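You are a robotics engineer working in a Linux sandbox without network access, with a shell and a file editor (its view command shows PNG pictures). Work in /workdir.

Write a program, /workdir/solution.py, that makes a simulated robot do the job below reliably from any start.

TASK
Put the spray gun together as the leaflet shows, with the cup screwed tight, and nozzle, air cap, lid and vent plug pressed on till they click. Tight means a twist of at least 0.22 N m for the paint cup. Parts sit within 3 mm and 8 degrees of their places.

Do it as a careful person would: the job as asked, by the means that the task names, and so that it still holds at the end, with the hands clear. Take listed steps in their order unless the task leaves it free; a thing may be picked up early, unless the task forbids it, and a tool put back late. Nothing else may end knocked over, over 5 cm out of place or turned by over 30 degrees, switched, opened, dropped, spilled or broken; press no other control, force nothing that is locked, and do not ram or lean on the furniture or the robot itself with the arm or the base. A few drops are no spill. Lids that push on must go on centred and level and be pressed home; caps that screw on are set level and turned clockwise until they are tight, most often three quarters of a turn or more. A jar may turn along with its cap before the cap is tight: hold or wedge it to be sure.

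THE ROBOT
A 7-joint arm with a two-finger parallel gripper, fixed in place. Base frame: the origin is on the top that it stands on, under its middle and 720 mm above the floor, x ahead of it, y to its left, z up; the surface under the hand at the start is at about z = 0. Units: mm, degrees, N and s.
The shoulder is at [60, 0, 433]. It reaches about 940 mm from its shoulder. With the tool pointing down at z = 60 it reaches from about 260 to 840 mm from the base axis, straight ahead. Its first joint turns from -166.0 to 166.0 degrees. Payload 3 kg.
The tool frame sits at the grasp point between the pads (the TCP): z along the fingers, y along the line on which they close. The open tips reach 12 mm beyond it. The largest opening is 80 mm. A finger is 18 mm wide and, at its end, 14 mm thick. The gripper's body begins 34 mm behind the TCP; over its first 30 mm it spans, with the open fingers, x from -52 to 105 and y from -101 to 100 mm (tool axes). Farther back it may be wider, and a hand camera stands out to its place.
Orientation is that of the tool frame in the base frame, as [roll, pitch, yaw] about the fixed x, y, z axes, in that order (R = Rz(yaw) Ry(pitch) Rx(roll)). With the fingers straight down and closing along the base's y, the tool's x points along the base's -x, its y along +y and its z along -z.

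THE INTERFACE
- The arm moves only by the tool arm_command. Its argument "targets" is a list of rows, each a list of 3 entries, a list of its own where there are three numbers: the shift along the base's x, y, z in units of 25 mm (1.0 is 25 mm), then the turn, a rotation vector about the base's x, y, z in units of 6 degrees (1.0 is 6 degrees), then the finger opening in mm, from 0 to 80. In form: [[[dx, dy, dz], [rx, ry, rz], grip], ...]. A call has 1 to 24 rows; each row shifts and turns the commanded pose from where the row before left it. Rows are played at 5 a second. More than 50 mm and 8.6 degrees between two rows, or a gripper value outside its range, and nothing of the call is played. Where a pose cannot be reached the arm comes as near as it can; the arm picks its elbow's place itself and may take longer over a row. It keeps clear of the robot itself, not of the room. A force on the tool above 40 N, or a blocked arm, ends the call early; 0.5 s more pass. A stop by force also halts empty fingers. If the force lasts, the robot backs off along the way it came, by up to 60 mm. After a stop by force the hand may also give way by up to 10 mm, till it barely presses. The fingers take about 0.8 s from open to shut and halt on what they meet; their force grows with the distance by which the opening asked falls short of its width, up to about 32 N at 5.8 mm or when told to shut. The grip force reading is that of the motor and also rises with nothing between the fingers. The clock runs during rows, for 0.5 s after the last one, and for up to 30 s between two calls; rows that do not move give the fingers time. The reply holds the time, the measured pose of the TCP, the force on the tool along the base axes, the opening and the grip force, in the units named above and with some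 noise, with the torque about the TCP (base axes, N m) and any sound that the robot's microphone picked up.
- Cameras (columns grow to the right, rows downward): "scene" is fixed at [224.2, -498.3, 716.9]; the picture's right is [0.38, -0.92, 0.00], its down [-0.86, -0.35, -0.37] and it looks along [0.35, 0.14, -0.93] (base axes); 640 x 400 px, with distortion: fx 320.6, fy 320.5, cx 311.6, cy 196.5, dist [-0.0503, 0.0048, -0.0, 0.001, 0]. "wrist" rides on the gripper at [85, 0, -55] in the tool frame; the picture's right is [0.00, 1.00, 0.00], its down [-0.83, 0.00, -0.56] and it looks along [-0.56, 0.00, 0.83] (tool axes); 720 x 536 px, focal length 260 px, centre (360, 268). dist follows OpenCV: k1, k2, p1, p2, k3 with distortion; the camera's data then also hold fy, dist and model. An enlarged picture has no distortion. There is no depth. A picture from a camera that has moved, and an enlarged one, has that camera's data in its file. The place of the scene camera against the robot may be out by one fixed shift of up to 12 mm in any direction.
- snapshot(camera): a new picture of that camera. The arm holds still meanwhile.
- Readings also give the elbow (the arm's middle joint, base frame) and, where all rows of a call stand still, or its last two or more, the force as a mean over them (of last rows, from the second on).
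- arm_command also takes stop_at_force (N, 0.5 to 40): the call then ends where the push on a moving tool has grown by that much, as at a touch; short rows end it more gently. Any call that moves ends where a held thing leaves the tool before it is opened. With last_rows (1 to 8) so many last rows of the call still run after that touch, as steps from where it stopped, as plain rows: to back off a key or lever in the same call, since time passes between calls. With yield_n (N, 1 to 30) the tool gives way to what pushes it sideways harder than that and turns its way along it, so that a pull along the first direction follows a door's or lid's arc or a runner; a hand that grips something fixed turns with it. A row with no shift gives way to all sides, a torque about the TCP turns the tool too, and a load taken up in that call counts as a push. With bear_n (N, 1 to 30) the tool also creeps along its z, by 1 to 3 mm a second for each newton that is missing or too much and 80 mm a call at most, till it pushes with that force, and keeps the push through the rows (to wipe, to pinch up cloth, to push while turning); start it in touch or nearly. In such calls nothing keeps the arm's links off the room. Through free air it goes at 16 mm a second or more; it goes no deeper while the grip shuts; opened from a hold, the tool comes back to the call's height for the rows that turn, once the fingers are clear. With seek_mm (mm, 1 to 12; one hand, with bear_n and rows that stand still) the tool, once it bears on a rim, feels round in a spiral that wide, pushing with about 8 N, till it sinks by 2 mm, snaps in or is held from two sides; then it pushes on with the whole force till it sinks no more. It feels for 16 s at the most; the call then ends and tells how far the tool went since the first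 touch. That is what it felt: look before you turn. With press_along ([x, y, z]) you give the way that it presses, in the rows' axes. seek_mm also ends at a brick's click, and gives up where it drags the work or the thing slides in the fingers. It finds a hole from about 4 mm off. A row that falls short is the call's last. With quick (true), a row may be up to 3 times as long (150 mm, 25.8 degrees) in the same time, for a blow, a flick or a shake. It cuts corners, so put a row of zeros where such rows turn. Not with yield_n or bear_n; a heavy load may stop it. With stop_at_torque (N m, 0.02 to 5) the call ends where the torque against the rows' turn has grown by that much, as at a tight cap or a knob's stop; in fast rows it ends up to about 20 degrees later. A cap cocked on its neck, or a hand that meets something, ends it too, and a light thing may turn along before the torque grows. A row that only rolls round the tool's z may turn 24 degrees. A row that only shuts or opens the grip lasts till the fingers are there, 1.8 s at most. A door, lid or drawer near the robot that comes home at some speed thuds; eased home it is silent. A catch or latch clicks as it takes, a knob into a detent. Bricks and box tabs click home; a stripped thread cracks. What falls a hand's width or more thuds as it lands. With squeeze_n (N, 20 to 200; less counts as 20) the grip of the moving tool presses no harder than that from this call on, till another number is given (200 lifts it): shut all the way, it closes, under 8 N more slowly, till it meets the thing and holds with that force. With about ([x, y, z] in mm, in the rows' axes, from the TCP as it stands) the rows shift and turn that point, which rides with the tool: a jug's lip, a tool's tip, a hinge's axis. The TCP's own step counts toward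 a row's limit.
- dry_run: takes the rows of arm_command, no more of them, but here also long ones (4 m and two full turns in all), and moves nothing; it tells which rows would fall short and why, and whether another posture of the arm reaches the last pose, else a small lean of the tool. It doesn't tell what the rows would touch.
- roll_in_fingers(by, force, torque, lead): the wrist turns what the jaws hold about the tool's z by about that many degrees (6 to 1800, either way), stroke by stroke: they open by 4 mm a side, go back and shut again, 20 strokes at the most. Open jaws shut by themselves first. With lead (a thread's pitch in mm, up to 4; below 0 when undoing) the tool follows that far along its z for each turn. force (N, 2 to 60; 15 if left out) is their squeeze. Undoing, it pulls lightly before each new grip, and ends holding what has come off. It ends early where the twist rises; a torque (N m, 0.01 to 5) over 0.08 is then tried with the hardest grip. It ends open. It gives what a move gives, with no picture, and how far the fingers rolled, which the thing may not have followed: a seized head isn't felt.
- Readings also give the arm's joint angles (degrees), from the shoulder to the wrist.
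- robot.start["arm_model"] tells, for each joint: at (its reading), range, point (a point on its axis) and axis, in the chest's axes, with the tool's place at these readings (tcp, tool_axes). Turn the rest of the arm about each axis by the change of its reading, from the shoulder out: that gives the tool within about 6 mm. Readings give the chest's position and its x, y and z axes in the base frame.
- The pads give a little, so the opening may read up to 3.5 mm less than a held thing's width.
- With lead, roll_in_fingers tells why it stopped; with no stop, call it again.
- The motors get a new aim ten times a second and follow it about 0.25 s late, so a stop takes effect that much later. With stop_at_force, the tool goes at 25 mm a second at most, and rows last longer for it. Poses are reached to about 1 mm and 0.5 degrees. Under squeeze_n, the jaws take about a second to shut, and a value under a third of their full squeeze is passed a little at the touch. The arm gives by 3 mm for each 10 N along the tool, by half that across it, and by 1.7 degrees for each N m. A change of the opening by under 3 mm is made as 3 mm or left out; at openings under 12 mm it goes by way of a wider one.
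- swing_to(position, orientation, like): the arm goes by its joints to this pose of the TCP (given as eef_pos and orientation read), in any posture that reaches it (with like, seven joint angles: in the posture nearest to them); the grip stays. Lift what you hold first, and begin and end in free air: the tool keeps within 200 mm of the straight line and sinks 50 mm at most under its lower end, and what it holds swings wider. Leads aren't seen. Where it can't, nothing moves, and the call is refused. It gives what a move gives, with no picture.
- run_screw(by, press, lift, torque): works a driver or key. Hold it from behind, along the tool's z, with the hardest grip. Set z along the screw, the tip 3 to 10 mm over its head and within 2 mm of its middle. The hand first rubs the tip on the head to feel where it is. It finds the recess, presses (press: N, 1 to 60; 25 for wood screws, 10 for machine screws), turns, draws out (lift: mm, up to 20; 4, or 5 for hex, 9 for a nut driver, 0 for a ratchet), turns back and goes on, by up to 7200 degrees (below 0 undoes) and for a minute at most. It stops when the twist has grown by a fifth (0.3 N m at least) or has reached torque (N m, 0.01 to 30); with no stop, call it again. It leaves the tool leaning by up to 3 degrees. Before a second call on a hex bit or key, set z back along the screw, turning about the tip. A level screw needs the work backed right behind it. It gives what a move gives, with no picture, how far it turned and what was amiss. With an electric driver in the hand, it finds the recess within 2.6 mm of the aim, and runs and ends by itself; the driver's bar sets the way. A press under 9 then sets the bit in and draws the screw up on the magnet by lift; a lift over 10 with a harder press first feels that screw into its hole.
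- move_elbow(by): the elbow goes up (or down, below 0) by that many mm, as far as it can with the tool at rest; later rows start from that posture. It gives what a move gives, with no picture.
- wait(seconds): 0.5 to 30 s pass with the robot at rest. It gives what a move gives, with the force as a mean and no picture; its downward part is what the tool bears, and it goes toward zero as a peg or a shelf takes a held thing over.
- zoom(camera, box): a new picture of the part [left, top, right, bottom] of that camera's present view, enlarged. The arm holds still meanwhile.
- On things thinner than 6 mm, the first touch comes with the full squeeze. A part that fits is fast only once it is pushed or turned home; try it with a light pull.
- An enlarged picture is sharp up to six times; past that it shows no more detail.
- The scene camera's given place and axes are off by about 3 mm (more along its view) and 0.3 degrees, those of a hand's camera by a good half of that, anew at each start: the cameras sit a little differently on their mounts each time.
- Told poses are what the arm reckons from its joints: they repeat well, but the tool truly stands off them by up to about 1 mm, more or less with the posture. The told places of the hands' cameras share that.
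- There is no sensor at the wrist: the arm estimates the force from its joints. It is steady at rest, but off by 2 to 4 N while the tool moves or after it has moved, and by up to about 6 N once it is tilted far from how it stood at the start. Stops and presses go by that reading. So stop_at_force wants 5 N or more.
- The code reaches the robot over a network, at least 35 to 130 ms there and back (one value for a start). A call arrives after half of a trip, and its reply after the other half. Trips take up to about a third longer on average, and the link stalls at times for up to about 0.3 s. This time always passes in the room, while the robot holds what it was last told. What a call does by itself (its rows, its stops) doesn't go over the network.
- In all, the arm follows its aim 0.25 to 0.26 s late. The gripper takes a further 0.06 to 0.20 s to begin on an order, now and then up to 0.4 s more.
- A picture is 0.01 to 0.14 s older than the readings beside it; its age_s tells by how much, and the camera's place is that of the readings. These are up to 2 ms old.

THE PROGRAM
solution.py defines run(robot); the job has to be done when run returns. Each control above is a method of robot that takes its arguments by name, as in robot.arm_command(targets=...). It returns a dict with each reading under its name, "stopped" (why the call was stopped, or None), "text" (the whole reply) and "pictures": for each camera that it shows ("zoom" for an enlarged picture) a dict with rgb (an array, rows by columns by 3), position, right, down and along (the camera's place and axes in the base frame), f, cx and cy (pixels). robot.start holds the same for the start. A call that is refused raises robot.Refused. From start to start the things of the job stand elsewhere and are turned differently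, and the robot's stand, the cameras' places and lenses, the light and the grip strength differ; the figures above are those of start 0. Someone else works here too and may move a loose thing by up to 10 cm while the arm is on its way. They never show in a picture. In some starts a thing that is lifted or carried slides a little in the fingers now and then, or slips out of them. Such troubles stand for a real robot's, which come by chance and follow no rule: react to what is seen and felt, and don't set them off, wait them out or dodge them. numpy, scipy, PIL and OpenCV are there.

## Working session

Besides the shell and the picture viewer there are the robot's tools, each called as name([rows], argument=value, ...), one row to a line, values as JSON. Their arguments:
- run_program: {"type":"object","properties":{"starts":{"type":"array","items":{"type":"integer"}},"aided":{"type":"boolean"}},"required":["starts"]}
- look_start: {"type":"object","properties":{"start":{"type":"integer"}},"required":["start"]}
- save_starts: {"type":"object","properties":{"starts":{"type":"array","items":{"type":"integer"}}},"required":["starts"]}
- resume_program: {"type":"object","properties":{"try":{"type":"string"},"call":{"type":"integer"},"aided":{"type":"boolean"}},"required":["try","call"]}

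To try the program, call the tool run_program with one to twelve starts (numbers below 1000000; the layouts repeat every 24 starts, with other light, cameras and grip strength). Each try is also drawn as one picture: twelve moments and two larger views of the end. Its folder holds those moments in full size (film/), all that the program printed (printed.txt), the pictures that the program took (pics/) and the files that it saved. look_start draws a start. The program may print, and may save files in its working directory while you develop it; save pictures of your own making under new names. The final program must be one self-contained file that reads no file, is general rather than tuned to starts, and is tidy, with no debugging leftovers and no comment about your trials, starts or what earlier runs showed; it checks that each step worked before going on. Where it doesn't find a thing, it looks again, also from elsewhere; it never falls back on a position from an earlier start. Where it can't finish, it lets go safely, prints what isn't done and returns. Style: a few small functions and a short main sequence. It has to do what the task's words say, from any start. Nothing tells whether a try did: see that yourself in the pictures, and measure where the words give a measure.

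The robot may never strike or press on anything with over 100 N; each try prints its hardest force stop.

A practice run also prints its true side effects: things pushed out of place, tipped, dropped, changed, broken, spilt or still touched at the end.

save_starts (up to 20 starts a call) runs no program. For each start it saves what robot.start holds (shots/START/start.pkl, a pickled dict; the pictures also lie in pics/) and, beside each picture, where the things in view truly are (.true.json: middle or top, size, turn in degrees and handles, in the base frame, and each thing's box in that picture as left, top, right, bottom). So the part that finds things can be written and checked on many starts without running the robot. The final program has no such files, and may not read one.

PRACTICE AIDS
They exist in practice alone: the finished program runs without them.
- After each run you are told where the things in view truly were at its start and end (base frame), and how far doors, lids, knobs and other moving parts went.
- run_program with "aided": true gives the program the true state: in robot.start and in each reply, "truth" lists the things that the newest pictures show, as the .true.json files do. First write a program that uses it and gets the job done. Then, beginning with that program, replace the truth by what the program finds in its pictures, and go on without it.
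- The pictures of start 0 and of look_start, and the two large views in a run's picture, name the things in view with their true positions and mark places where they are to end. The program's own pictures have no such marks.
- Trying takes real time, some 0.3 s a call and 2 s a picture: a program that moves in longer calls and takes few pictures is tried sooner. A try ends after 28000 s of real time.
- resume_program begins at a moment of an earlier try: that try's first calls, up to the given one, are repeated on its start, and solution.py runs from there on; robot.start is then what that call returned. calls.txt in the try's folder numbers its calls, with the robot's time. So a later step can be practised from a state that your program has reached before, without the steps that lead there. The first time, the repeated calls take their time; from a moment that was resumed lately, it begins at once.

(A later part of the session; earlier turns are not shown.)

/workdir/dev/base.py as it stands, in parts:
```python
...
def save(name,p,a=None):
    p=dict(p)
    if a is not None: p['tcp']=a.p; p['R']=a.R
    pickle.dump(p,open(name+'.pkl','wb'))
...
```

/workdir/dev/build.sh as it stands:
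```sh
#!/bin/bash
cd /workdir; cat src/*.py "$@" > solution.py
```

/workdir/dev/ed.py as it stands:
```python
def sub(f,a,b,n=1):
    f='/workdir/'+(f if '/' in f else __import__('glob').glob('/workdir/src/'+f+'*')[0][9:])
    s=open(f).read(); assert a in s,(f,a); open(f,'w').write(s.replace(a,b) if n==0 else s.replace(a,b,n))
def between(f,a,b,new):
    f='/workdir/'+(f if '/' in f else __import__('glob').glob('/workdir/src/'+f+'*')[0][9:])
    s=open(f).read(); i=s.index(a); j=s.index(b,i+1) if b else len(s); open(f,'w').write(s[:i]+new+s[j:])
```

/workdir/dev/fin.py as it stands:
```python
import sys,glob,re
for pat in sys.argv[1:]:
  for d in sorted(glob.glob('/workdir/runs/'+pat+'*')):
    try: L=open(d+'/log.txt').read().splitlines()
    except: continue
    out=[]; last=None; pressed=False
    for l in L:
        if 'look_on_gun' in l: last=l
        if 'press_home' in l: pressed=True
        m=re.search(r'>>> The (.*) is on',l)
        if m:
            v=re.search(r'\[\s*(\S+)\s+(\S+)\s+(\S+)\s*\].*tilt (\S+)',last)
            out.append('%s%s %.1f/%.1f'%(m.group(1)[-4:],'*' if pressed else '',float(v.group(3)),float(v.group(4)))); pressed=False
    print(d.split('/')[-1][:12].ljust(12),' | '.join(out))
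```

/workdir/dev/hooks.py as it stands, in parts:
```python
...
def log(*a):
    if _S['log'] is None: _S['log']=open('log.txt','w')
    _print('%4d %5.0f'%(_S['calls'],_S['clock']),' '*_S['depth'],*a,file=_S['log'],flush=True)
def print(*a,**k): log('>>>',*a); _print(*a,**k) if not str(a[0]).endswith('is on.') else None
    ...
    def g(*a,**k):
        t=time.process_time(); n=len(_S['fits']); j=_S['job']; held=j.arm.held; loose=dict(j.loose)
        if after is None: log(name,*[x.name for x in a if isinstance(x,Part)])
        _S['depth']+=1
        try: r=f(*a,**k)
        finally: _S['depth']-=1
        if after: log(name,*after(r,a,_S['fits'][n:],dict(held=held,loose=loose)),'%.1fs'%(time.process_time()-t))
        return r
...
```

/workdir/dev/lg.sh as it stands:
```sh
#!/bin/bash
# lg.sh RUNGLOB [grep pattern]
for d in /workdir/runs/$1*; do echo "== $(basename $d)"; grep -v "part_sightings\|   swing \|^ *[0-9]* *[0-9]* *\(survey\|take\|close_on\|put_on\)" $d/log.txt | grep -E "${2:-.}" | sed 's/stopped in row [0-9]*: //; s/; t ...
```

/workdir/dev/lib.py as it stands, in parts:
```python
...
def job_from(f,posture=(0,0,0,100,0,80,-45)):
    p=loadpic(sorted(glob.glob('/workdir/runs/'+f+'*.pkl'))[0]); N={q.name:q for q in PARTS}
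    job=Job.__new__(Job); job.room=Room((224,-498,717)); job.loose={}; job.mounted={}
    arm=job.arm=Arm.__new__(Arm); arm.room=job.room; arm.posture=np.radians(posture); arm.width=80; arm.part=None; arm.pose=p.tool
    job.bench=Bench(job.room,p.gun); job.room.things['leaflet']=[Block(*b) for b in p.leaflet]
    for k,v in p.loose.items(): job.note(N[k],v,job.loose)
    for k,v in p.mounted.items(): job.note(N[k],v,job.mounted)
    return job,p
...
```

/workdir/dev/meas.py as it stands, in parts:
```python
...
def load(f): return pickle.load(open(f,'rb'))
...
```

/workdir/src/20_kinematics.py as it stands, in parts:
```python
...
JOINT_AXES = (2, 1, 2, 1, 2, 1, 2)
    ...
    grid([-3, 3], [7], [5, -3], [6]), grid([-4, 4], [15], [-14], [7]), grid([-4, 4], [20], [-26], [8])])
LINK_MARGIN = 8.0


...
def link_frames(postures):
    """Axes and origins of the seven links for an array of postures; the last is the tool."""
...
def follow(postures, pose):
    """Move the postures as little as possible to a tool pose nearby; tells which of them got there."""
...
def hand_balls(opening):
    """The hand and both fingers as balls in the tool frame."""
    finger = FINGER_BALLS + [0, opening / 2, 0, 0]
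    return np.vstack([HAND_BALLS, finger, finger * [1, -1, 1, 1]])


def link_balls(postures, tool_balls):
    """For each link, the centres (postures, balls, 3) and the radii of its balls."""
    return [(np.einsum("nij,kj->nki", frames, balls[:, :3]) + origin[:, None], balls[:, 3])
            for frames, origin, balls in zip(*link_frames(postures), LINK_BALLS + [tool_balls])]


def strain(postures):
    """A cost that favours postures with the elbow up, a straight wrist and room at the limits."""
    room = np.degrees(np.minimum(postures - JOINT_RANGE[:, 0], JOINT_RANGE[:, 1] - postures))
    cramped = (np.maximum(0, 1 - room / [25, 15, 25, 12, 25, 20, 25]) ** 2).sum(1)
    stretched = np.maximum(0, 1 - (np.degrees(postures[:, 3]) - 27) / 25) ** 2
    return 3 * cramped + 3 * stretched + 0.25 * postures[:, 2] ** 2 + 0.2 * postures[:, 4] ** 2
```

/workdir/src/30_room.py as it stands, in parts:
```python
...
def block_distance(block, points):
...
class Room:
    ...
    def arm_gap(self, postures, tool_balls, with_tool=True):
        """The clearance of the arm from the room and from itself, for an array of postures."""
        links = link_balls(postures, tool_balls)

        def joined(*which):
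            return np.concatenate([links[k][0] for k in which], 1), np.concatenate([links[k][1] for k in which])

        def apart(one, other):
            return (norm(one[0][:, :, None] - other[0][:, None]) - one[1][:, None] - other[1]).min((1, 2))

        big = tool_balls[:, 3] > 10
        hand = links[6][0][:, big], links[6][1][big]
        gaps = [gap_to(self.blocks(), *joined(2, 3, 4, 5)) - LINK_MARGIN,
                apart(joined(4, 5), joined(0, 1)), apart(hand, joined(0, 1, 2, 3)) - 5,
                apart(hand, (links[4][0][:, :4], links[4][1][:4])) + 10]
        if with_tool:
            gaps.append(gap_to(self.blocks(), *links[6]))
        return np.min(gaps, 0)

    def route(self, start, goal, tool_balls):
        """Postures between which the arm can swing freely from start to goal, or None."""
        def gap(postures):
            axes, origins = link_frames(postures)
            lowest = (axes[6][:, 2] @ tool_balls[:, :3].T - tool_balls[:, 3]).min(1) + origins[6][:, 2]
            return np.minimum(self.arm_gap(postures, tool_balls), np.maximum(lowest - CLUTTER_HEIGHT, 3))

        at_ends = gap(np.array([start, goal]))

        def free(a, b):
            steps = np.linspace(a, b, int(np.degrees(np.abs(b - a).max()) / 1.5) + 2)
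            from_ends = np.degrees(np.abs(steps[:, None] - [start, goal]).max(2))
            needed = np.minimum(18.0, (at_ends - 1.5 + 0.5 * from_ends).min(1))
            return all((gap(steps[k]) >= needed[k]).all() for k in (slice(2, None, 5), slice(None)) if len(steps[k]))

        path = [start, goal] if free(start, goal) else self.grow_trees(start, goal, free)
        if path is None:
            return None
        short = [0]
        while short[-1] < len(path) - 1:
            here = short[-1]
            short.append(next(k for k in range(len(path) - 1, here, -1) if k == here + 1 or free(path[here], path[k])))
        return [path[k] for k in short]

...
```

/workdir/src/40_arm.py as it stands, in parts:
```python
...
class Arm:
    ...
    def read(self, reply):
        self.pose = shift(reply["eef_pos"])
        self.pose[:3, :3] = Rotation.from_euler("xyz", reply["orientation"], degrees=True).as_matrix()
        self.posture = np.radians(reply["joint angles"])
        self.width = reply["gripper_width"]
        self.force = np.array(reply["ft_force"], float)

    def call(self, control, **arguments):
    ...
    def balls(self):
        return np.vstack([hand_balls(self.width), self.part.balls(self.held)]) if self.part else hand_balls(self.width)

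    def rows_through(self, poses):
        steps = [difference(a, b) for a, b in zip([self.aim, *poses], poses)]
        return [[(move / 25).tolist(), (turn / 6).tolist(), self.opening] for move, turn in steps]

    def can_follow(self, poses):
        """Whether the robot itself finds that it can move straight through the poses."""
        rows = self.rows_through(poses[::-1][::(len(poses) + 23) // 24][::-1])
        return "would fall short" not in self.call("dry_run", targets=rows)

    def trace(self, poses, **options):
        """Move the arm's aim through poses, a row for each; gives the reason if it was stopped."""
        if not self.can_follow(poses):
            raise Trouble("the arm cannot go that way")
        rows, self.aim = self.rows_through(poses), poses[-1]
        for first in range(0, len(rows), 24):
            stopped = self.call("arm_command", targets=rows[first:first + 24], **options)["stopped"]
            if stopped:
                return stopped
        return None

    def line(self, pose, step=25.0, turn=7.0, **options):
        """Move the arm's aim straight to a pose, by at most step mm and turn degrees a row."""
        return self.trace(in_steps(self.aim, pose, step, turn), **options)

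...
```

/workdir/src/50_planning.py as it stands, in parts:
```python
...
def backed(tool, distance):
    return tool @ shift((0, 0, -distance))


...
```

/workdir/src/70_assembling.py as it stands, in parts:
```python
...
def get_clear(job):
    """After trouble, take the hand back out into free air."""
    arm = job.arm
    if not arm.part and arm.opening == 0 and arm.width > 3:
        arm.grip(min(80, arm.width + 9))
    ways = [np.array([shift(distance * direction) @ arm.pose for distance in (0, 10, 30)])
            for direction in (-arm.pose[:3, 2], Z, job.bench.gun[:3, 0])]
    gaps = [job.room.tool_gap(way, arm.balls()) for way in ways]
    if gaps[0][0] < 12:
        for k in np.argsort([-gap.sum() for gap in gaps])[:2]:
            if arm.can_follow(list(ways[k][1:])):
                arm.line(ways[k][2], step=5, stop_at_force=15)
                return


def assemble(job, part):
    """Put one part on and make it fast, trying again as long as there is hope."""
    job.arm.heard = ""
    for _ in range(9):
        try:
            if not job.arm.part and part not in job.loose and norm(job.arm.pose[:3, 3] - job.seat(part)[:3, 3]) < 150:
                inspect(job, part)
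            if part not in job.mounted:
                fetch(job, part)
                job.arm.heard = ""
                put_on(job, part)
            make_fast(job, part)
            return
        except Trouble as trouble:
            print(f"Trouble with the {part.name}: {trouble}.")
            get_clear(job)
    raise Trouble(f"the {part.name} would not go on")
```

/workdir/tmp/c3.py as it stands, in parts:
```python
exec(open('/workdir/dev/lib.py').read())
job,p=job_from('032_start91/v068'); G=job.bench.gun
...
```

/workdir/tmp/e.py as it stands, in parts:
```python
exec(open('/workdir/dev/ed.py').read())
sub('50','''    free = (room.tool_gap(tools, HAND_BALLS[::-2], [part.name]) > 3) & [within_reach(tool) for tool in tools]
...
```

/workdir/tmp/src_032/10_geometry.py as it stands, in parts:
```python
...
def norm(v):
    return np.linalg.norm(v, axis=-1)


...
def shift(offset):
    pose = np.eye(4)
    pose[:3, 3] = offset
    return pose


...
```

View /workdir/runs/034_start87/film.png

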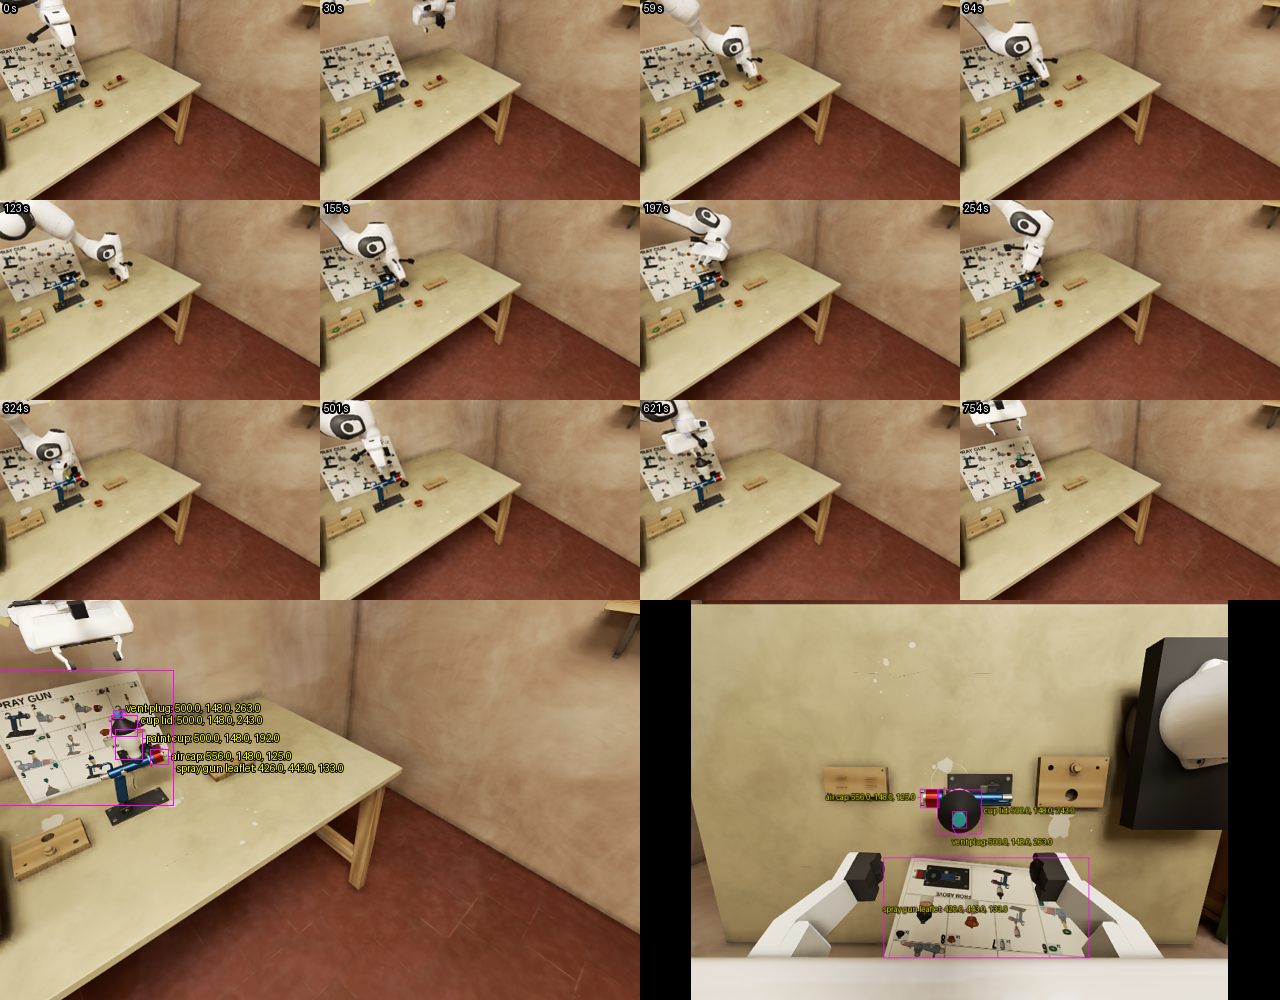

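```bash
cd /workdir; export OMP_NUM_THREADS=1 OPENBLAS_NUM_THREADS=1; grep -c "leant" runs/0[23]*/log.txt | grep -v ":0"; cat > tmp/d1.py <<'E'
exec(open('/workdir/dev/lib.py').read())
import re
job,p=job_from('034_start87/v077'); G=job.bench.gun
def rep(q):
    links=link_balls(q,hand_balls(28)); s=[]
    for k in range(2,6):
        c,r=links[k]
        for n,bl in job.room.things.items():
            for b in bl:
                d=block_distance(b,c[0])-r
                if d.min()<25: s.append('L%d-%s %.0f b%d'%(k,n,d.min(),d.argmin()))
    print(np.degrees(q[0]).round(),s)
for q in ([40,43,-30,148,7,-11,-109],[37,43,-23,146,30,-11,-130],[33,47,-21,144,29,-15,-128]):
    q=np.radians([q]); rep(q)
q=np.radians([[37,43,-23,146,30,-11,-130]]); q=follow(q,p.tool)[0]; rep(q)
for d in (10,20): rep(follow(q,shift((0,0,-14*d/20))@backed(p.tool,-d))[0])
D=[]
for f in glob.glob('/workdir/runs/03*/log.txt'):
    L=open(f).read().splitlines()
    for i,l in enumerate(L):
        m=re.search(r'swing \[(.*?)\] got \[(.*?)\]',l)
        if m and not (i+1<len(L) and 'blocked' in L[i+1]): D.append([np.array(g.split(),float) for g in m.groups()])
D=np.array(D); print(D.shape); np.save('/workdir/tmp/swings.npy',D)
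def null(q):
    axes,origins=link_frames(q); h=[f[:,:,a] for f,a in zip(axes,JOINT_AXES)]
    J=np.stack([np.hstack([np.cross(a,origins[6]-o),200*a]) for a,o in zip(h,origins)],-1)
    return np.linalg.svd(J)[2][:,-1]
Q=D[:,0]; n=null(np.radians(Q)); s=(D[:,1]*n).sum(1)
print('resid off null',np.percentile(norm(D[:,1]-s[:,None]*n),[50,90,99]),'along',np.percentile(abs(s),[50,90,99,100]))
A=np.hstack([n*Q,n]); w=np.linalg.lstsq(A,s,rcond=None)[0]; print(w[:7]*100,w[7:],np.std(s),np.std(s-A@w))
for k in np.argsort(-abs(s))[:25]: print(Q[k],D[k,1],'%.0f'%s[k],n[k])
E
python3 tmp/d1.py
```

```text
runs/034_start87/log.txt:7
[  40.   43.  -30.  148.    7.  -11. -109.] []
[  37.   43.  -23.  146.   30.  -11. -130.] ['L4-gun 8 b6']
[  33.   47.  -21.  144.   29.  -15. -128.] ['L4-gun 14 b6', 'L4-gun -3 b6']
[  37.   42.  -24.  146.   30.  -12. -130.] ['L4-gun 12 b6']
[  34.   45.  -21.  144.   30.  -13. -129.] ['L4-gun 21 b6', 'L4-gun -0 b6']
[  31.   48.  -20.  143.   29.  -15. -129.] ['L4-gun 8 b6', 'L4-gun -9 b6']
(1528, 2, 7)
resid off null [0.59 0.99 1.51] along [ 1.57  5.46 16.27 52.32]
[ -4.41 -14.91 -12.11  -1.81  -1.97  -1.13  -3.75] [-0.27 11.93 -0.25 -8.65 -1.67 -3.21 -2.61] 4.126071210276935 3.7237806840671315
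[  1.  -1. -39. 137.  -1.  43. -37.] [-37.   0.  37.   0.   1.  -0.  -0.] 52 [-0.71  0.01  0.71  0.    0.02 -0.   -0.02]
[  40.   43.  -30.  148.    7.  -11. -109.] [ -3.  -0.   7.  -2.  23.  -0. -21.] -32 [ 0.06  0.02 -0.2   0.02 -0.74  0.    0.64]
[   7.    1.   14.  135.   -0.   44. -129.] [ 22.  -0. -22.  -0.   1.  -0.  -0.] -31 [-0.71  0.    0.71  0.   -0.02 -0.    0.01]
[ 10.   2.  19. 134.  -1.  44.  75.] [-19.   0.  19.   0.  -1.  -1.   1.] 27 [-0.71  0.01  0.71 -0.   -0.04  0.    0.03]
[ -73.    0.    5.  136.   -0.   44. -113.] [ 18.   0. -18.  -0.   0.  -0.  -0.] 25 [ 0.71 -0.   -0.71 -0.   -0.    0.    0.  ]
[  45.    2.   -7.  133.    0.   45. -157.] [-16.  -0.  16.   0.  -1.  -0.   1.] -23 [ 0.71  0.   -0.71 -0.    0.04  0.   -0.03]
[ 112.    0.  -82.  133.    1.   47. -121.] [-16.   0.  16.  -0.   0.   0.  -0.] -23 [ 0.71  0.   -0.71 -0.    0.    0.   -0.  ]
[  23.   35.  -23.  144.    5.  -13. -124.] [ -2.  -0.   5.  -1.  16.   0. -15.] -23 [ 0.1   0.02 -0.24  0.01 -0.72  0.    0.64]
[  51.   36.  -21.  147.    7.   -9. -129.] [  1.   0.  -4.  -0. -17.   0.  14.] 22 [ 0.03  0.   -0.18  0.02 -0.75 -0.    0.64]
[ 103.    0.  -74.  134.    0.   46. -121.] [-15.  -0.  15.   0.  -0.  -0.   0.] -21 [ 0.71 -0.   -0.71  0.    0.   -0.   -0.  ]
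[  57.   25.   -4.  165.  -13.   -9. -113.] [  1.   0.  -5.  -1. -15.   0.  12.] 20 [ 0.1   0.01 -0.28 -0.03 -0.75  0.    0.59]
[ -53.   -2.   16.  136.    1.   45. -173.] [ 14.   0. -14.   0.  -0.   0.   0.] 20 [ 0.71  0.01 -0.71  0.   -0.04 -0.    0.03]
[ 33.   3. -13. 124.  -4.  77.  -9.] [-13.  -0.  13.   0.  -1.  -0.   0.] 18 [-0.7  -0.01  0.71 -0.   -0.03  0.    0.03]
[-32.  45.  36. 143.  19. -13.  95.] [ -1.   1.   3.  -1.  13.  -0. -11.] -17 [ 0.06 -0.05 -0.2   0.06 -0.72  0.01  0.66]
[  39.   43.  -31.  149.    7.  -12. -109.] [ -1.  -0.   3.  -1.  12.   0. -11.] -17 [ 0.07  0.02 -0.22  0.02 -0.73  0.    0.64]
[  52.    4.    4.   90.   29.   37. -185.] [-11.   0.  12.  -0.  -2.   0.   1.] 16 [-0.69  0.    0.72  0.01 -0.08 -0.02  0.04]
[  26.   38.  -28.  147.   -1.   -9. -119.] [ -0.  -0.   3.  -0.  12.  -0. -10.] -16 [ 0.02  0.01 -0.18 -0.   -0.75  0.    0.64]
[  30.    0.    1.  152.    5.   27. -121.] [-11.   0.  11.   0.   1.  -0.  -1.] 16 [-0.71 -0.    0.71 -0.    0.    0.   -0.  ]
[  2.   0.  23. 124.   3.  36.   0.] [-11.   0.  11.  -0.  -0.   0.  -0.] -16 [ 0.71 -0.   -0.71  0.    0.    0.    0.  ]
[-54.  30.  63. 138.  14. -12.  62.] [  1.  -1.  -3.   0. -11.   0.  10.] 15 [ 0.02 -0.04 -0.17  0.04 -0.73  0.    0.66]
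[ 17.  31.  10. 156.  -8. -11. -53.] [  1.   0.  -3.  -1. -11.   0.   9.] 15 [ 0.1  -0.   -0.26 -0.02 -0.74 -0.    0.62]
[ 26.  29.   2. 159.   7.  -8.  91.] [-0.  0.  3. -1. 11.  0. -9.] -15 [ 0.04 -0.01 -0.22  0.02 -0.76 -0.    0.61]
[ -10.    4.    5.  126.    5.   21. -135.] [ 10.   0. -10.  -0.   2.   0.  -1.] -14 [-0.7   0.    0.7   0.   -0.12 -0.    0.08]
[  81.   62.   13.  101.  -25.  -16. -185.] [ 1.  0. -3. -1. -9. -0. 10.] 14 [ 0.09 -0.   -0.22 -0.09 -0.65 -0.01  0.72]
[-10.   7.  -6. 156.  25. -13.  51.] [-6.  0.  8. -1.  7. -0. -6.] -14 [ 0.45 -0.01 -0.56  0.05 -0.52  0.01  0.45]
```

```bash
cd /workdir; export OMP_NUM_THREADS=1 OPENBLAS_NUM_THREADS=1; cat > tmp/d2.py <<'E'
exec(open('/workdir/dev/lib.py').read())
D=np.load('/workdir/tmp/swings.npy'); a=np.radians(D[:,0]); b=np.radians(D[:,0]+D[:,1])
A,B=link_frames(a)[1],link_frames(b)[1]
e=norm(A[3]-B[3]); print('elbow',np.percentile(e,[50,90,99,99.8,100]))
la,lb=link_balls(a,hand_balls(80)),link_balls(b,hand_balls(80))
for k in (3,4,5):
    d=norm(la[k][0]-lb[k][0]); print(k,np.percentile(d,[50,90,99,100],axis=0).round())
d=norm(la[4][0]-lb[4][0])[:,4:].max(1)
for lo,hi in ((-35,-20),(-20,-5),(-5,10),(10,25),(25,50),(50,180)):
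    m=(D[:,0,5]>=lo)&(D[:,0,5]<hi); print(lo,hi,m.sum(),np.percentile(d[m],[50,90,100]) if m.any() else '')
E
python3 tmp/d2.py
```

```text
elbow [ 1.63  5.2  11.86 18.22 30.76]
3 [[ 2.  2.  2.  2.  2.]
 [ 5.  6.  6.  6.  6.]
 [12. 12. 12. 13. 12.]
 [31. 31. 30. 29. 25.]]
4 [[ 1.  2.  2.  2.  2.  2.  1.  1.]
 [ 6.  6.  6.  6.  6.  7.  7.  7.]
 [12. 11. 12. 12. 13. 13. 13. 11.]
 [22. 22. 33. 39. 42. 42. 42. 34.]]
5 [[ 1.  1.  1.  2.  1.  1.]
 [ 7.  7.  7.  7.  7.  7.]
 [10.  9.  9. 10. 10. 10.]
 [31. 15. 13. 11. 11. 11.]]
-35 -20 1 [8.4 8.4 8.4]
-20 -5 55 [ 7.78 22.52 42.39]
-5 10 107 [ 3.4   8.02 14.29]
10 25 165 [ 1.57  7.58 11.61]
25 50 584 [ 1.57  5.41 11.94]
50 180 616 [ 1.91  7.04 10.36]
```

```bash
cd /workdir; export OMP_NUM_THREADS=1 OPENBLAS_NUM_THREADS=1; python3 - <<'E'
exec(open('/workdir/dev/ed.py').read())
sub('20',"LINK_MARGIN = 8.0\n","")
sub('20',"def strain(postures):",'''def link_margin(postures):
    """The room to leave round the links: more with the wrist bent back, where a swing may end far from the posture asked."""
    return 8 + 24 * np.clip(-np.degrees(postures[:, 5]) / 8, 0, 1)


def strain(postures):''')
sub('30',"- LINK_MARGIN,","- link_margin(postures),")
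sub('30',"    def route(self,",'''    def gaps_along(self, posture, poses, tool_balls, with_tool=True):
        """The clearance of the arm in a posture, and at each of the poses as it moves straight on through them."""
        postures = [posture[None]]
        for pose in poses:
            postures.append(follow(postures[-1], pose)[0])
        return self.arm_gap(np.vstack(postures), tool_balls, with_tool)

    def route(self,''')
between('40',"    def can_follow(","    def trace(",'''    def can_follow(self, poses):
        """Whether the links stay clear on a straight move through the poses, and the robot finds them in reach."""
        poses = poses[::-1][::(len(poses) + 23) // 24][::-1]
        gaps = self.room.gaps_along(self.posture, poses, self.balls(), with_tool=False)
        if gaps.min() < min(-5, gaps[0] - 2):
            return False
        return "would fall short" not in self.call("dry_run", targets=self.rows_through(poses))

''')
between('70',"    ways = [np.array([shift(distance * direction)","def assemble(",'''    ways = [[shift(distance * direction) @ arm.pose for distance in (10, 30)]
            for direction in (-arm.pose[:3, 2], Z, job.bench.gun[:3, 0])]
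    gaps = [job.room.gaps_along(arm.posture, way, arm.balls()) for way in ways]
    for k in np.argsort([-gap.sum() for gap in gaps]):
        if gaps[k][0] < 12 and gaps[k][-1] > gaps[k][0] and arm.can_follow(ways[k]):
            arm.line(ways[k][-1], step=5, stop_at_force=15)
            return


''')
E
(python3 tmp/t1.py 10 11 14 15 17 0 1 2 3 5 6 8 > tmp/o1.txt &  python3 tmp/t1.py 19 20 21 4 7 18 22 9 12 13 16 23 > tmp/o2.txt; wait); cat tmp/o1.txt tmp/o2.txt | cut -c1-330; dev/lg.sh 034_start91 'push_clear|choose_taking vent|stop_at_force.: 10|closevent' 150
```

```text
10 23s vent plug NONE move: c16.0 l105 t15 o64 sk75 off28 7s
11 14s seal c6.7 l-45 t45 o12 sk0 off0 move: c6.7 l-38 t38 o12 sk0 off0 3s | cup c7.6 l98 t9 o12 sk0 off0 move: c4.2 l82 t7 o23 sk15 off0 1s | vent plug NONE move: c11.2 l112 t22 o14 sk15 off0 3s
14 11s seal c8.1 l-45 t45 o12 sk0 off0 move: c8.3 l-45 t45 o12 sk0 off0 4s | vent plug NONE move: c7.4 l105 t15 o24 sk60 off0 3s
15 14s strainer c7.1 l-60 t60 o12 sk0 off0 move: c7.4 l-60 t60 o12 sk0 off0 6s | seal c6.9 l-38 t38 o12 sk0 off0 move: c6.8 l-38 t38 o12 sk0 off0 4s | cup NONE move: c5.7 l82 t7 o30 sk30 off0 1s | vent plug NONE move: c2.3 l98 t7 o12 sk0 off0 1s
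17 37s strainer c8.8 l38 t38 o12 sk0 off0 move: c13.9 l30 t30 o69 sk0 off28 18s | vent plug NONE move: c5.9 l53 t37 o16 sk30 off0 1s
0 15s vent plug NONE move: c6.5 l-112 t22 o12 sk0 off0 3s
1 17s 
2 12s vent plug c7.9 l75 t16 o12 sk0 off0 move: c4.0 l90 t5 o12 sk0 off0 2s
3 11s 
5 21s 
6 28s vent plug NONE move: c5.6 l-90 t0 o14 sk15 off0 11s
8 8s 
19 38s strainer c7.7 l-60 t60 o12 sk0 off0 move: c10.4 l-53 t52 o68 sk0 off28 15s | vent plug NONE move: NONE early: NONE 10s
20 11s seal c6.7 l-37 t38 o12 sk0 off0 move: c6.5 l-30 t30 o12 sk0 off0 4s | vent plug NONE move: c4.9 l82 t7 o21 sk45 off0 2s
21 28s seal c8.6 l-30 t30 o5 sk0 off0 move: c8.2 l-30 t30 o5 sk0 off0 4s | cup c10.1 l90 t30 o5 sk0 off0 move: c3.5 l60 t30 o23 sk15 off0 4s | vent plug NONE move: c10.2 l82 t7 o44 sk60 off15 16s
4 22s strainer c8.8 l-45 t45 o17 sk0 off0 move: c8.6 l-38 t38 o47 sk0 off15 14s
7 11s vent plug c9.5 l67 t23 o12 sk0 off0 move: c5.3 l67 t23 o12 sk0 off0 3s
18 24s seal c7.9 l-30 t30 o12 sk0 off0 move: c7.5 l-30 t30 o12 sk0 off0 4s | cup NONE move: c10.0 l-128 t38 o30 sk30 off0 8s | vent plug c7.6 l-90 t5 o12 sk0 off0 move: c4.8 l82 t9 o12 sk0 off0 3s
22 10s seal c7.4 l-30 t30 o12 sk0 off0 move: c7.0 l-37 t37 o12 sk0 off0 4s
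9 13s cup NONE move: c5.8 l90 t0 o30 sk30 off0 2s | vent plug c8.6 l-90 t5 o12 sk0 off0 move: c4.1 l98 t7 o14 sk15 off0 3s
12 22s 
13 27s vent plug c9.3 l75 t16 o12 sk0 off0 move: c4.2 l82 t7 o12 sk0 off0 1s
16 21s 
23 10s 
== 034_start91
 502 554 best_sighting v065_closeventplug 0.2s
 502 554 push_clear vent plug
 514 566 best_sighting v066_closeventplug 0.2s
 517 573 best_sighting v067_closeventplug 0.2s
 517 573 push_clear vent plug
 531 591 best_sighting v068_closeventplug 0.3s
 534 608 best_sighting v069_closeventplug 0.3s
 534 608 push_clear vent plug
 549 630 best_sighting v070_closeventplug 0.1s
 553 636 best_sighting v071_closeventplug 0.4s
 553 636 choose_taking vent plug MOVE c10.0 lean 90 tilt 0 open 46 held [9.54 0. 5.2 ] at [-246. -94. 8.] 18.0s
 559 662 best_sighting v072_closeventplug 0.3s
 598 693 best_sighting v075_closeventplug 0.3s
 598 693 choose_taking vent plug direct c4.7 lean 67 tilt 22 open 12 held [13.71 0. 14.29] at [-60. -199. 8.] 1.2s
 601 699 best_sighting v076_closeventplug 0.3s
```

```bash
cd /workdir; grep -n "link_margin\|def gaps_along\|def can_follow" src/*.py; dev/build.sh dev/hooks.py; python3 -c "import solution"
```

```text
src/20_kinematics.py:112:def link_margin(postures):
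src/30_room.py:95:        gaps = [gap_to(self.blocks(), *joined(2, 3, 4, 5)) - link_margin(postures),
src/30_room.py:102:    def gaps_along(self, posture, poses, tool_balls, with_tool=True):
src/40_arm.py:58:    def can_follow(self, poses):
```

run_program(starts=[93,94,95,111,97,100], aided=true)

```text
start 93: the program ran to its end; ended at 804 s after 735 calls; force stops 0; side effects: none; picture: runs/035_start93/film.png
truly, at the start (base frame, mm): paint strainer middle [456.0, 349.0, 19.0], turned 17.0 degrees; cup seal middle [35.0, 241.0, 21.0], turned -2.0 degrees; cup sieve middle [467.0, 111.0, 16.0], turned 45.0 degrees; fluid nozzle middle [563.0, 277.0, 28.0], turned 90.0 degrees; air cap middle [640.0, 278.0, 35.0], turned 180.0 degrees; paint cup middle [295.0, 204.0, 24.0], turned -6.0 degrees; cup lid middle [739.0, 373.0, 18.0], turned -23.0 degrees; vent plug middle [-14.0, 319.0, 8.0], turned -151.0 degrees; spray gun leaflet middle [343.0, 568.0, 133.0], turned -11.0 degrees
truly, at the end (base frame, mm): cup seal middle [350.0, 298.0, 149.0], turned 14.0 degrees; air cap middle [406.0, 298.0, 125.0], turned 91.0 degrees; paint cup middle [350.0, 298.0, 192.0], turned -44.0 degrees; cup lid middle [350.0, 298.0, 243.0], turned -28.0 degrees; vent plug middle [350.0, 298.0, 263.0], turned 168.0 degrees; spray gun leaflet middle [343.0, 568.0, 133.0], turned -11.0 degrees

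start 94: the program ran to its end; ended at 755 s after 688 calls; force stops 0; side effects: none; picture: runs/035_start94/film.png
truly, at the start (base frame, mm): paint strainer middle [528.0, 167.0, 19.0], turned 82.0 degrees; cup seal middle [784.0, 429.0, 21.0], turned -142.0 degrees; cup sieve middle [533.0, -85.0, 16.0], turned 144.0 degrees; fluid nozzle middle [434.0, 42.0, 28.0], turned -45.0 degrees; air cap middle [381.0, -12.0, 35.0], turned 45.0 degrees; paint cup middle [641.0, 73.0, 24.0], turned -133.0 degrees; cup lid middle [389.0, 157.0, 18.0], turned 132.0 degrees; vent plug middle [714.0, 448.0, 8.0], turned 16.0 degrees
truly, at the end (base frame, mm): air cap middle [560.0, 139.0, 125.0], turned -45.0 degrees; paint cup middle [600.0, 178.0, 192.0], turned -105.0 degrees; cup lid middle [600.0, 178.0, 243.0], turned 127.0 degrees; vent plug middle [600.0, 178.0, 263.0], turned 75.0 degrees
Trouble with the vent plug: it is not in the fingers.

start 95: the program ran to its end; ended at 709 s after 653 calls; force stops 0; side effects: none; picture: runs/035_start95/film.png
truly, at the start (base frame, mm): paint strainer middle [383.0, 169.0, 19.0], turned -105.0 degrees; cup seal middle [230.0, 193.0, 29.0], turned 0.0 degrees; cup sieve middle [418.0, 341.0, 16.0], turned -43.0 degrees; fluid nozzle middle [713.0, 227.0, 28.0], turned 90.0 degrees; air cap middle [790.0, 228.0, 35.0], turned -180.0 degrees; paint cup middle [505.0, 101.0, 24.0], turned 26.0 degrees; cup lid middle [607.0, 373.0, 18.0], turned 103.0 degrees; vent plug middle [333.0, 378.0, 8.0], turned 22.0 degrees; spray gun leaflet middle [458.0, 545.0, 133.0], turned -5.0 degrees
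truly, at the end (base frame, mm): cup seal middle [501.0, 248.0, 149.0], turned 5.0 degrees; air cap middle [555.0, 248.0, 125.0], turned 92.0 degrees; paint cup middle [500.0, 248.0, 192.0], turned -71.0 degrees; cup lid middle [500.0, 248.0, 243.0], turned 105.0 degrees; vent plug middle [500.0, 248.0, 263.0], turned -66.0 degrees
Trouble with the vent plug: it is not in the fingers.

start 111: the program ran to its end; ended at 896 s after 855 calls; force stops 0; side effects: none; picture: runs/035_start111/film.png
truly, at the start (base frame, mm): paint strainer middle [387.0, 149.0, 24.0], turned -13.0 degrees; cup seal middle [191.0, 97.0, 21.0], turned -8.0 degrees; cup sieve middle [576.0, 13.0, 16.0], turned -10.0 degrees; fluid nozzle middle [713.0, 127.0, 28.0], turned 90.0 degrees; air cap middle [790.0, 128.0, 35.0], turned 180.0 degrees; paint cup middle [487.0, 274.0, 24.0], turned -178.0 degrees; cup lid middle [590.0, 265.0, 18.0], turned 15.0 degrees; vent plug middle [493.0, 65.0, 8.0], turned -74.0 degrees; spray gun leaflet middle [426.0, 443.0, 133.0], turned -6.0 degrees
truly, at the end (base frame, mm): cup seal middle [500.0, 148.0, 149.0], turned -14.0 degrees; air cap middle [556.0, 148.0, 125.0], turned 90.0 degrees; paint cup middle [500.0, 148.0, 192.0], turned -128.0 degrees; cup lid middle [500.0, 148.0, 243.0], turned 14.0 degrees; vent plug middle [500.0, 148.0, 263.0], turned -48.0 degrees; spray gun leaflet middle [426.0, 443.0, 133.0], turned -6.0 degrees
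Trouble with the nozzle: it is not on the gun.
Trouble with the cup: it is not in the fingers.

start 97: the program ran to its end; ended at 874 s after 842 calls; force stops 0; side effects: none; picture: runs/035_start97/film.png
truly, at the start (base frame, mm): paint strainer middle [824.0, 363.0, 19.0], turned -153.0 degrees; cup seal middle [644.0, 372.0, 21.0], turned -135.0 degrees; cup sieve middle [465.0, 238.0, 16.0], turned -56.0 degrees; fluid nozzle middle [293.0, -29.0, 28.0], turned -45.0 degrees; air cap middle [239.0, -83.0, 35.0], turned 45.0 degrees; paint cup middle [389.0, 292.0, 24.0], turned 17.0 degrees; cup lid middle [348.0, 100.0, 18.0], turned 110.0 degrees; vent plug middle [614.0, 190.0, 8.0], turned 159.0 degrees; spray gun leaflet middle [601.0, -112.0, 133.0], turned -141.0 degrees
truly, at the end (base frame, mm): air cap middle [419.0, 68.0, 125.0], turned -45.0 degrees; paint cup middle [458.0, 107.0, 192.0], turned 1.0 degrees; cup lid middle [458.0, 107.0, 243.0], turned 125.0 degrees; vent plug middle [458.0, 108.0, 263.0], turned -104.0 degrees
Trouble with the air cap: it is not in the fingers.
Trouble with the air cap: it is not in the fingers.
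Trouble with the sieve: it is not in the fingers.
Trouble with the sieve: it is not in the fingers.
Trouble with the sieve: it is not in the fingers.

start 100: the program ran to its end; ended at 695 s after 650 calls; force stops 0; side effects: none; picture: runs/035_start100/film.png
truly, at the start (base frame, mm): paint strainer middle [873.0, -251.0, 19.0], turned -112.0 degrees; cup seal middle [777.0, -171.0, 21.0], turned 176.0 degrees; cup sieve middle [325.0, -265.0, 16.0], turned 149.0 degrees; fluid nozzle middle [337.0, -177.0, 28.0], turned -90.0 degrees; air cap middle [261.0, -178.0, 35.0], turned 0.0 degrees; paint cup middle [865.0, 58.0, 24.0], turned -95.0 degrees; cup lid middle [573.0, -68.0, 18.0], turned -37.0 degrees; vent plug middle [580.0, -264.0, 8.0], turned 64.0 degrees
truly, at the end (base frame, mm): cup seal middle [551.0, -198.0, 149.0], turned -179.0 degrees; air cap middle [495.0, -198.0, 125.0], turned 88.0 degrees; paint cup middle [550.0, -198.0, 192.0], turned -74.0 degrees; cup lid middle [550.0, -198.0, 243.0], turned -42.0 degrees; vent plug middle [550.0, -198.0, 263.0], turned -135.0 degrees
Trouble with the cup: it is not in the fingers.
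```

```bash
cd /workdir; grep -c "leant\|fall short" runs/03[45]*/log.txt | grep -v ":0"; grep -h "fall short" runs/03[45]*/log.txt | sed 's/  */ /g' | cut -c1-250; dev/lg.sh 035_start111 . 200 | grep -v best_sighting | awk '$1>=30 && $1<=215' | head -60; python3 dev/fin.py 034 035
```

```text
runs/034_start87/log.txt:7
 33 37 identify v006_survey [] 1.5s
 33 37 choose_taking nozzle direct c1.5 lean -90 tilt 1 open 12 held [-14.23 0. 7.2 ] at [213. -21. 28.] 1.1s
 36 43 look_before_taking [-1.26 -0.3 0.02 0. 0.85 0.71] 0.79 0.84 err [-0.98 1.22 -0.54] v008_prenozzle 1.2s
 60 59 look_in_hand True [-0.57 -0.61 -0.01 0.02 -2.15 -0.37] 0.77 0.78 w 17.8 err [-1.76 1.28 -0.55] v009_handnozzle 0.6s
 63 63 carry 9 top 132 [9. 32. 6. 125. -10. 21. -157.] off [-1. -0. 1. 0. -2. -0. 1.]
 67 65 look_in_hand True [0.19 -0.33 0.59 -0. -0.21 0.09] 0.76 0.77 w 17.8 err [-1.11 1.09 0.29] v010_handnozzle 0.6s
 69 67 look_at_seat [-0.04 0.07 0.6 ] 0.81 v011_seatnozzle 0.2s
 83 76 . {'stop_at_force': 8} at [56.79 -1.01 132.9 ] F [1.59 -1.61 0.7 ] w 17.8 FSTOP []
 85 79 . {'stop_at_force': 15} at [54.59 -1.09 134.5 ] F [-1.81 -1.59 4.5 ] w 17.8 FSTOP []
 87 80 look_at_seat [-0.06 0.01 0.79] 0.85 v012_seatnozzle 0.2s
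 87 80 look_on_gun [0.06 -0.05 3.54] 0.74 col 0.62 HELD tilt 5.8 [4.81 -0.9 2. ] v013_onnozzle 0.5s
 87 80 feel_in True 0.6s
 93 86 look_at_seat [-0.11 0.34 0.85] 0.77 0.1s
 93 86 look_on_gun [0.01 -0.04 3.93] 0.73 col 0.68 tilt 6.0 [4.81 -0.9 2. ] v014_onnozzle 0.3s
 109 98 . {'stop_at_force': 7} at [70.7 0.52 128.7 ] F [2.29 -1.01 -0.4 ] w 14.5 FSTOP []
 111 102 . {'stop_at_force': 24} at [70.2 0.22 128.9 ] F [2.3 -0.61 -0.1 ] w 14.5 FSTOP []
 113 106 . {'stop_at_force': 27} at [69.49 -0.37 128.8 ] F [2.89 -2.72 1.1 ] w 14.8 FSTOP []
 115 110 . {'stop_at_force': 33} at [68.09 -0.97 128.8 ] F [1. -0.01 0.2 ] w 23.6 FSTOP []
 122 120 . {} at [87.7 1.53 157.5 ] F [1.4 -0.41 0.4 ] w 80.0 ['heard: thud']
 122 120 press_home False heard: thud 0.3s
 124 121 look_at_seat [-0.05 -0.08 0.71] 0.82 0.1s
 124 121 look_on_gun None 0.33 col 0.00 tilt -1.0 [37.72 -18.08 -114. ] v015_onnozzle 0.5s
 124 121 >>> Trouble with the nozzle: it is not on the gun.
 124 121 get_clear
 126 122 look_at_seat [-0.05 -0.09 0.73] 0.82 0.2s
 126 122 look_on_gun None 0.35 col 0.00 tilt -1.0 [25.74 -14.01 -114. ] v016_onnozzle 0.6s
 133 134 identify v018_survey [] 1.0s
 133 134 choose_taking nozzle direct c3.8 lean -75 tilt 15 open 12 held [-14.88 0. 10.29] at [83. -14. 9.] 0.2s
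 138 141 look_before_taking [-1.68 0.36 0.05 0.03 0.25 0.13] 0.76 0.78 err [-1.78 0.77 0.42] v020_prenozzle 1.3s
 162 157 look_in_hand True [0.14 -0.64 -0.51 -0.22 0.78 -0.79] 0.87 0.87 w 17.8 err [-0.67 1.36 0.54] v021_handnozzle 0.7s
 165 160 carry 4 top 131 [4. 38. 11. 111. -3. 47. -164.] off [1. -0. -1. 0. 1. -1. -1.]
 169 162 look_in_hand True [0.13 -0.03 -0.17 0.02 0.01 0.08] 0.85 0.85 w 17.8 err [-0.84 1.34 0.94] v022_handnozzle 0.6s
 171 164 look_at_seat [-0.07 -0.07 0.68] 0.80 v023_seatnozzle 0.2s
 185 173 . {'stop_at_force': 8} at [60.09 -0.92 131. ] F [1.2 -0.31 1.3 ] w 17.8 FSTOP []
 187 175 . {'stop_at_force': 15} at [58.99 -1.22 131.2 ] F [1.5 -0.51 0.7 ] w 17.8 FSTOP []
 189 176 look_at_seat [-0.08 -0.16 0.81] 0.78 v024_seatnozzle 0.2s
 189 176 look_on_gun [0.01 -0.13 4.24] 0.83 col 0.55 HELD tilt 0.4 [4.81 -0.9 0. ] v025_onnozzle 0.6s
 189 176 feel_in True 0.6s
 196 183 look_at_seat [-0.36 0.24 1.04] 0.75 0.2s
 196 183 look_on_gun [-0.04 -0.05 4.72] 0.72 col 0.65 tilt 0.4 [4.81 -0.9 0. ] v026_onnozzle 0.3s
 204 193 . {'stop_at_force': 7} at [70.6 0.22 129.4 ] F [3.09 -1.42 0.2 ] w 14.2 FSTOP []
 206 198 . {'stop_at_force': 24} at [66.5 0.04 130. ] F [1.99 -1.71 -0.3 ] w 14.2 FSTOP ['heard: snap']
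 208 201 . {'stop_at_force': 27} at [66.09 -0.36 128.9 ] F [2.79 -1.92 -0.3 ] w 14.2 FSTOP []
 213 205 press_home True heard: snap 0.2s
 215 206 look_at_seat [-0.05 0.11 0.63] 0.80 0.1s
 215 206 look_on_gun [-0.02 -0.02 0. ] 0.68 col 0.70 tilt 1.6 [-0.19 -0.87 0. ] v027_onnozzle 0.3s
 215 206 >>> The nozzle is on.
 215 206 choose_taking air cap direct c0.2 lean -90 tilt 0 open 12 held [-12.5 -0. 3.2] at [289. -21. 35.] 0.8s
034_start87  zzle* 0.4/1.1 |  cap -0.1/0.4 | iner 0.7/1.4 | seal* -0.5/1.4 | cup -0.2/0.7 | ieve 0.5/0.1 | lid* 0.4/0.1 | plug 0.0/0.5
034_start88  zzle* 0.1/0.4 |  cap -0.5/0.4 | iner 0.3/0.5 | seal* 0.8/0.4 | cup 0.2/0.3 | ieve -1.2/0.3 | lid* 0.1/0.1 | plug -0.4/1.9
034_start89  zzle* 0.2/0.7 |  cap -0.3/0.4 | iner 0.2/1.1 | seal* -0.5/1.2 | cup -0.4/0.8 | ieve -0.2/0.0 | lid* 0.0/0.1 | plug 0.1/0.9
034_start90  zzle* 0.4/0.9 |  cap -0.1/0.4 | iner 0.0/0.9 | seal* -0.2/1.4 | cup -0.4/0.8 | ieve -1.1/0.4 | lid 0.4/0.1 | plug* 0.4/0.9
034_start91  zzle* 0.1/0.2 |  cap -0.1/0.1 | iner 0.7/1.1 | seal* -0.9/0.2 | cup -0.4/1.0 | ieve -1.1/0.0 | lid 0.4/0.0 | plug* 0.1/0.3
034_start92  zzle* 0.0/0.3 |  cap -0.3/0.6 | iner 0.3/0.5 | seal* -0.3/0.5 | cup -0.3/0.7 | ieve -0.3/0.3 | lid -0.1/0.3 | plug* -0.1/1.0
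035_start100 zzle* 0.4/0.8 |  cap -0.2/0.4 | iner 0.6/1.0 | seal* -0.5/0.8 | cup -0.3/0.7 | ieve -0.8/0.2 | lid* 0.3/0.1 | plug* 0.1/1.1
035_start111 zzle* 0.0/1.6 |  cap -0.6/0.4 | iner 0.6/0.9 | seal* 0.5/0.4 | cup -0.1/0.7 | ieve -0.9/0.1 | lid* -0.1/0.1 | plug* 0.0/0.9
035_start93  zzle* 0.2/0.6 |  cap -0.1/0.4 | iner 0.4/0.3 | seal* -0.5/1.2 | cup -0.2/0.5 | ieve 0.1/0.3 | lid* 0.3/0.4 | plug* 0.1/0.9
035_start94  zzle* 0.3/0.3 |  cap -0.1/0.4 | iner 0.4/0.7 | seal* 0.3/1.0 | cup 0.1/0.2 | ieve 0.5/0.1 | lid* 0.4/0.2 | plug* -0.1/1.8
035_start95  zzle* 0.0/0.6 |  cap -0.4/0.4 | iner 0.4/0.9 | seal* -1.1/0.4 | cup -0.4/0.8 | ieve -1.0/0.2 | lid* 0.1/0.2 | plug* 0.2/1.0
035_start97  zzle* -0.1/0.3 |  cap -0.2/0.4 | iner 0.1/0.7 | seal* -0.8/0.5 | cup -0.3/0.2 | ieve -0.3/0.0 | lid* -0.0/0.2 | plug -0.5/2.0
```

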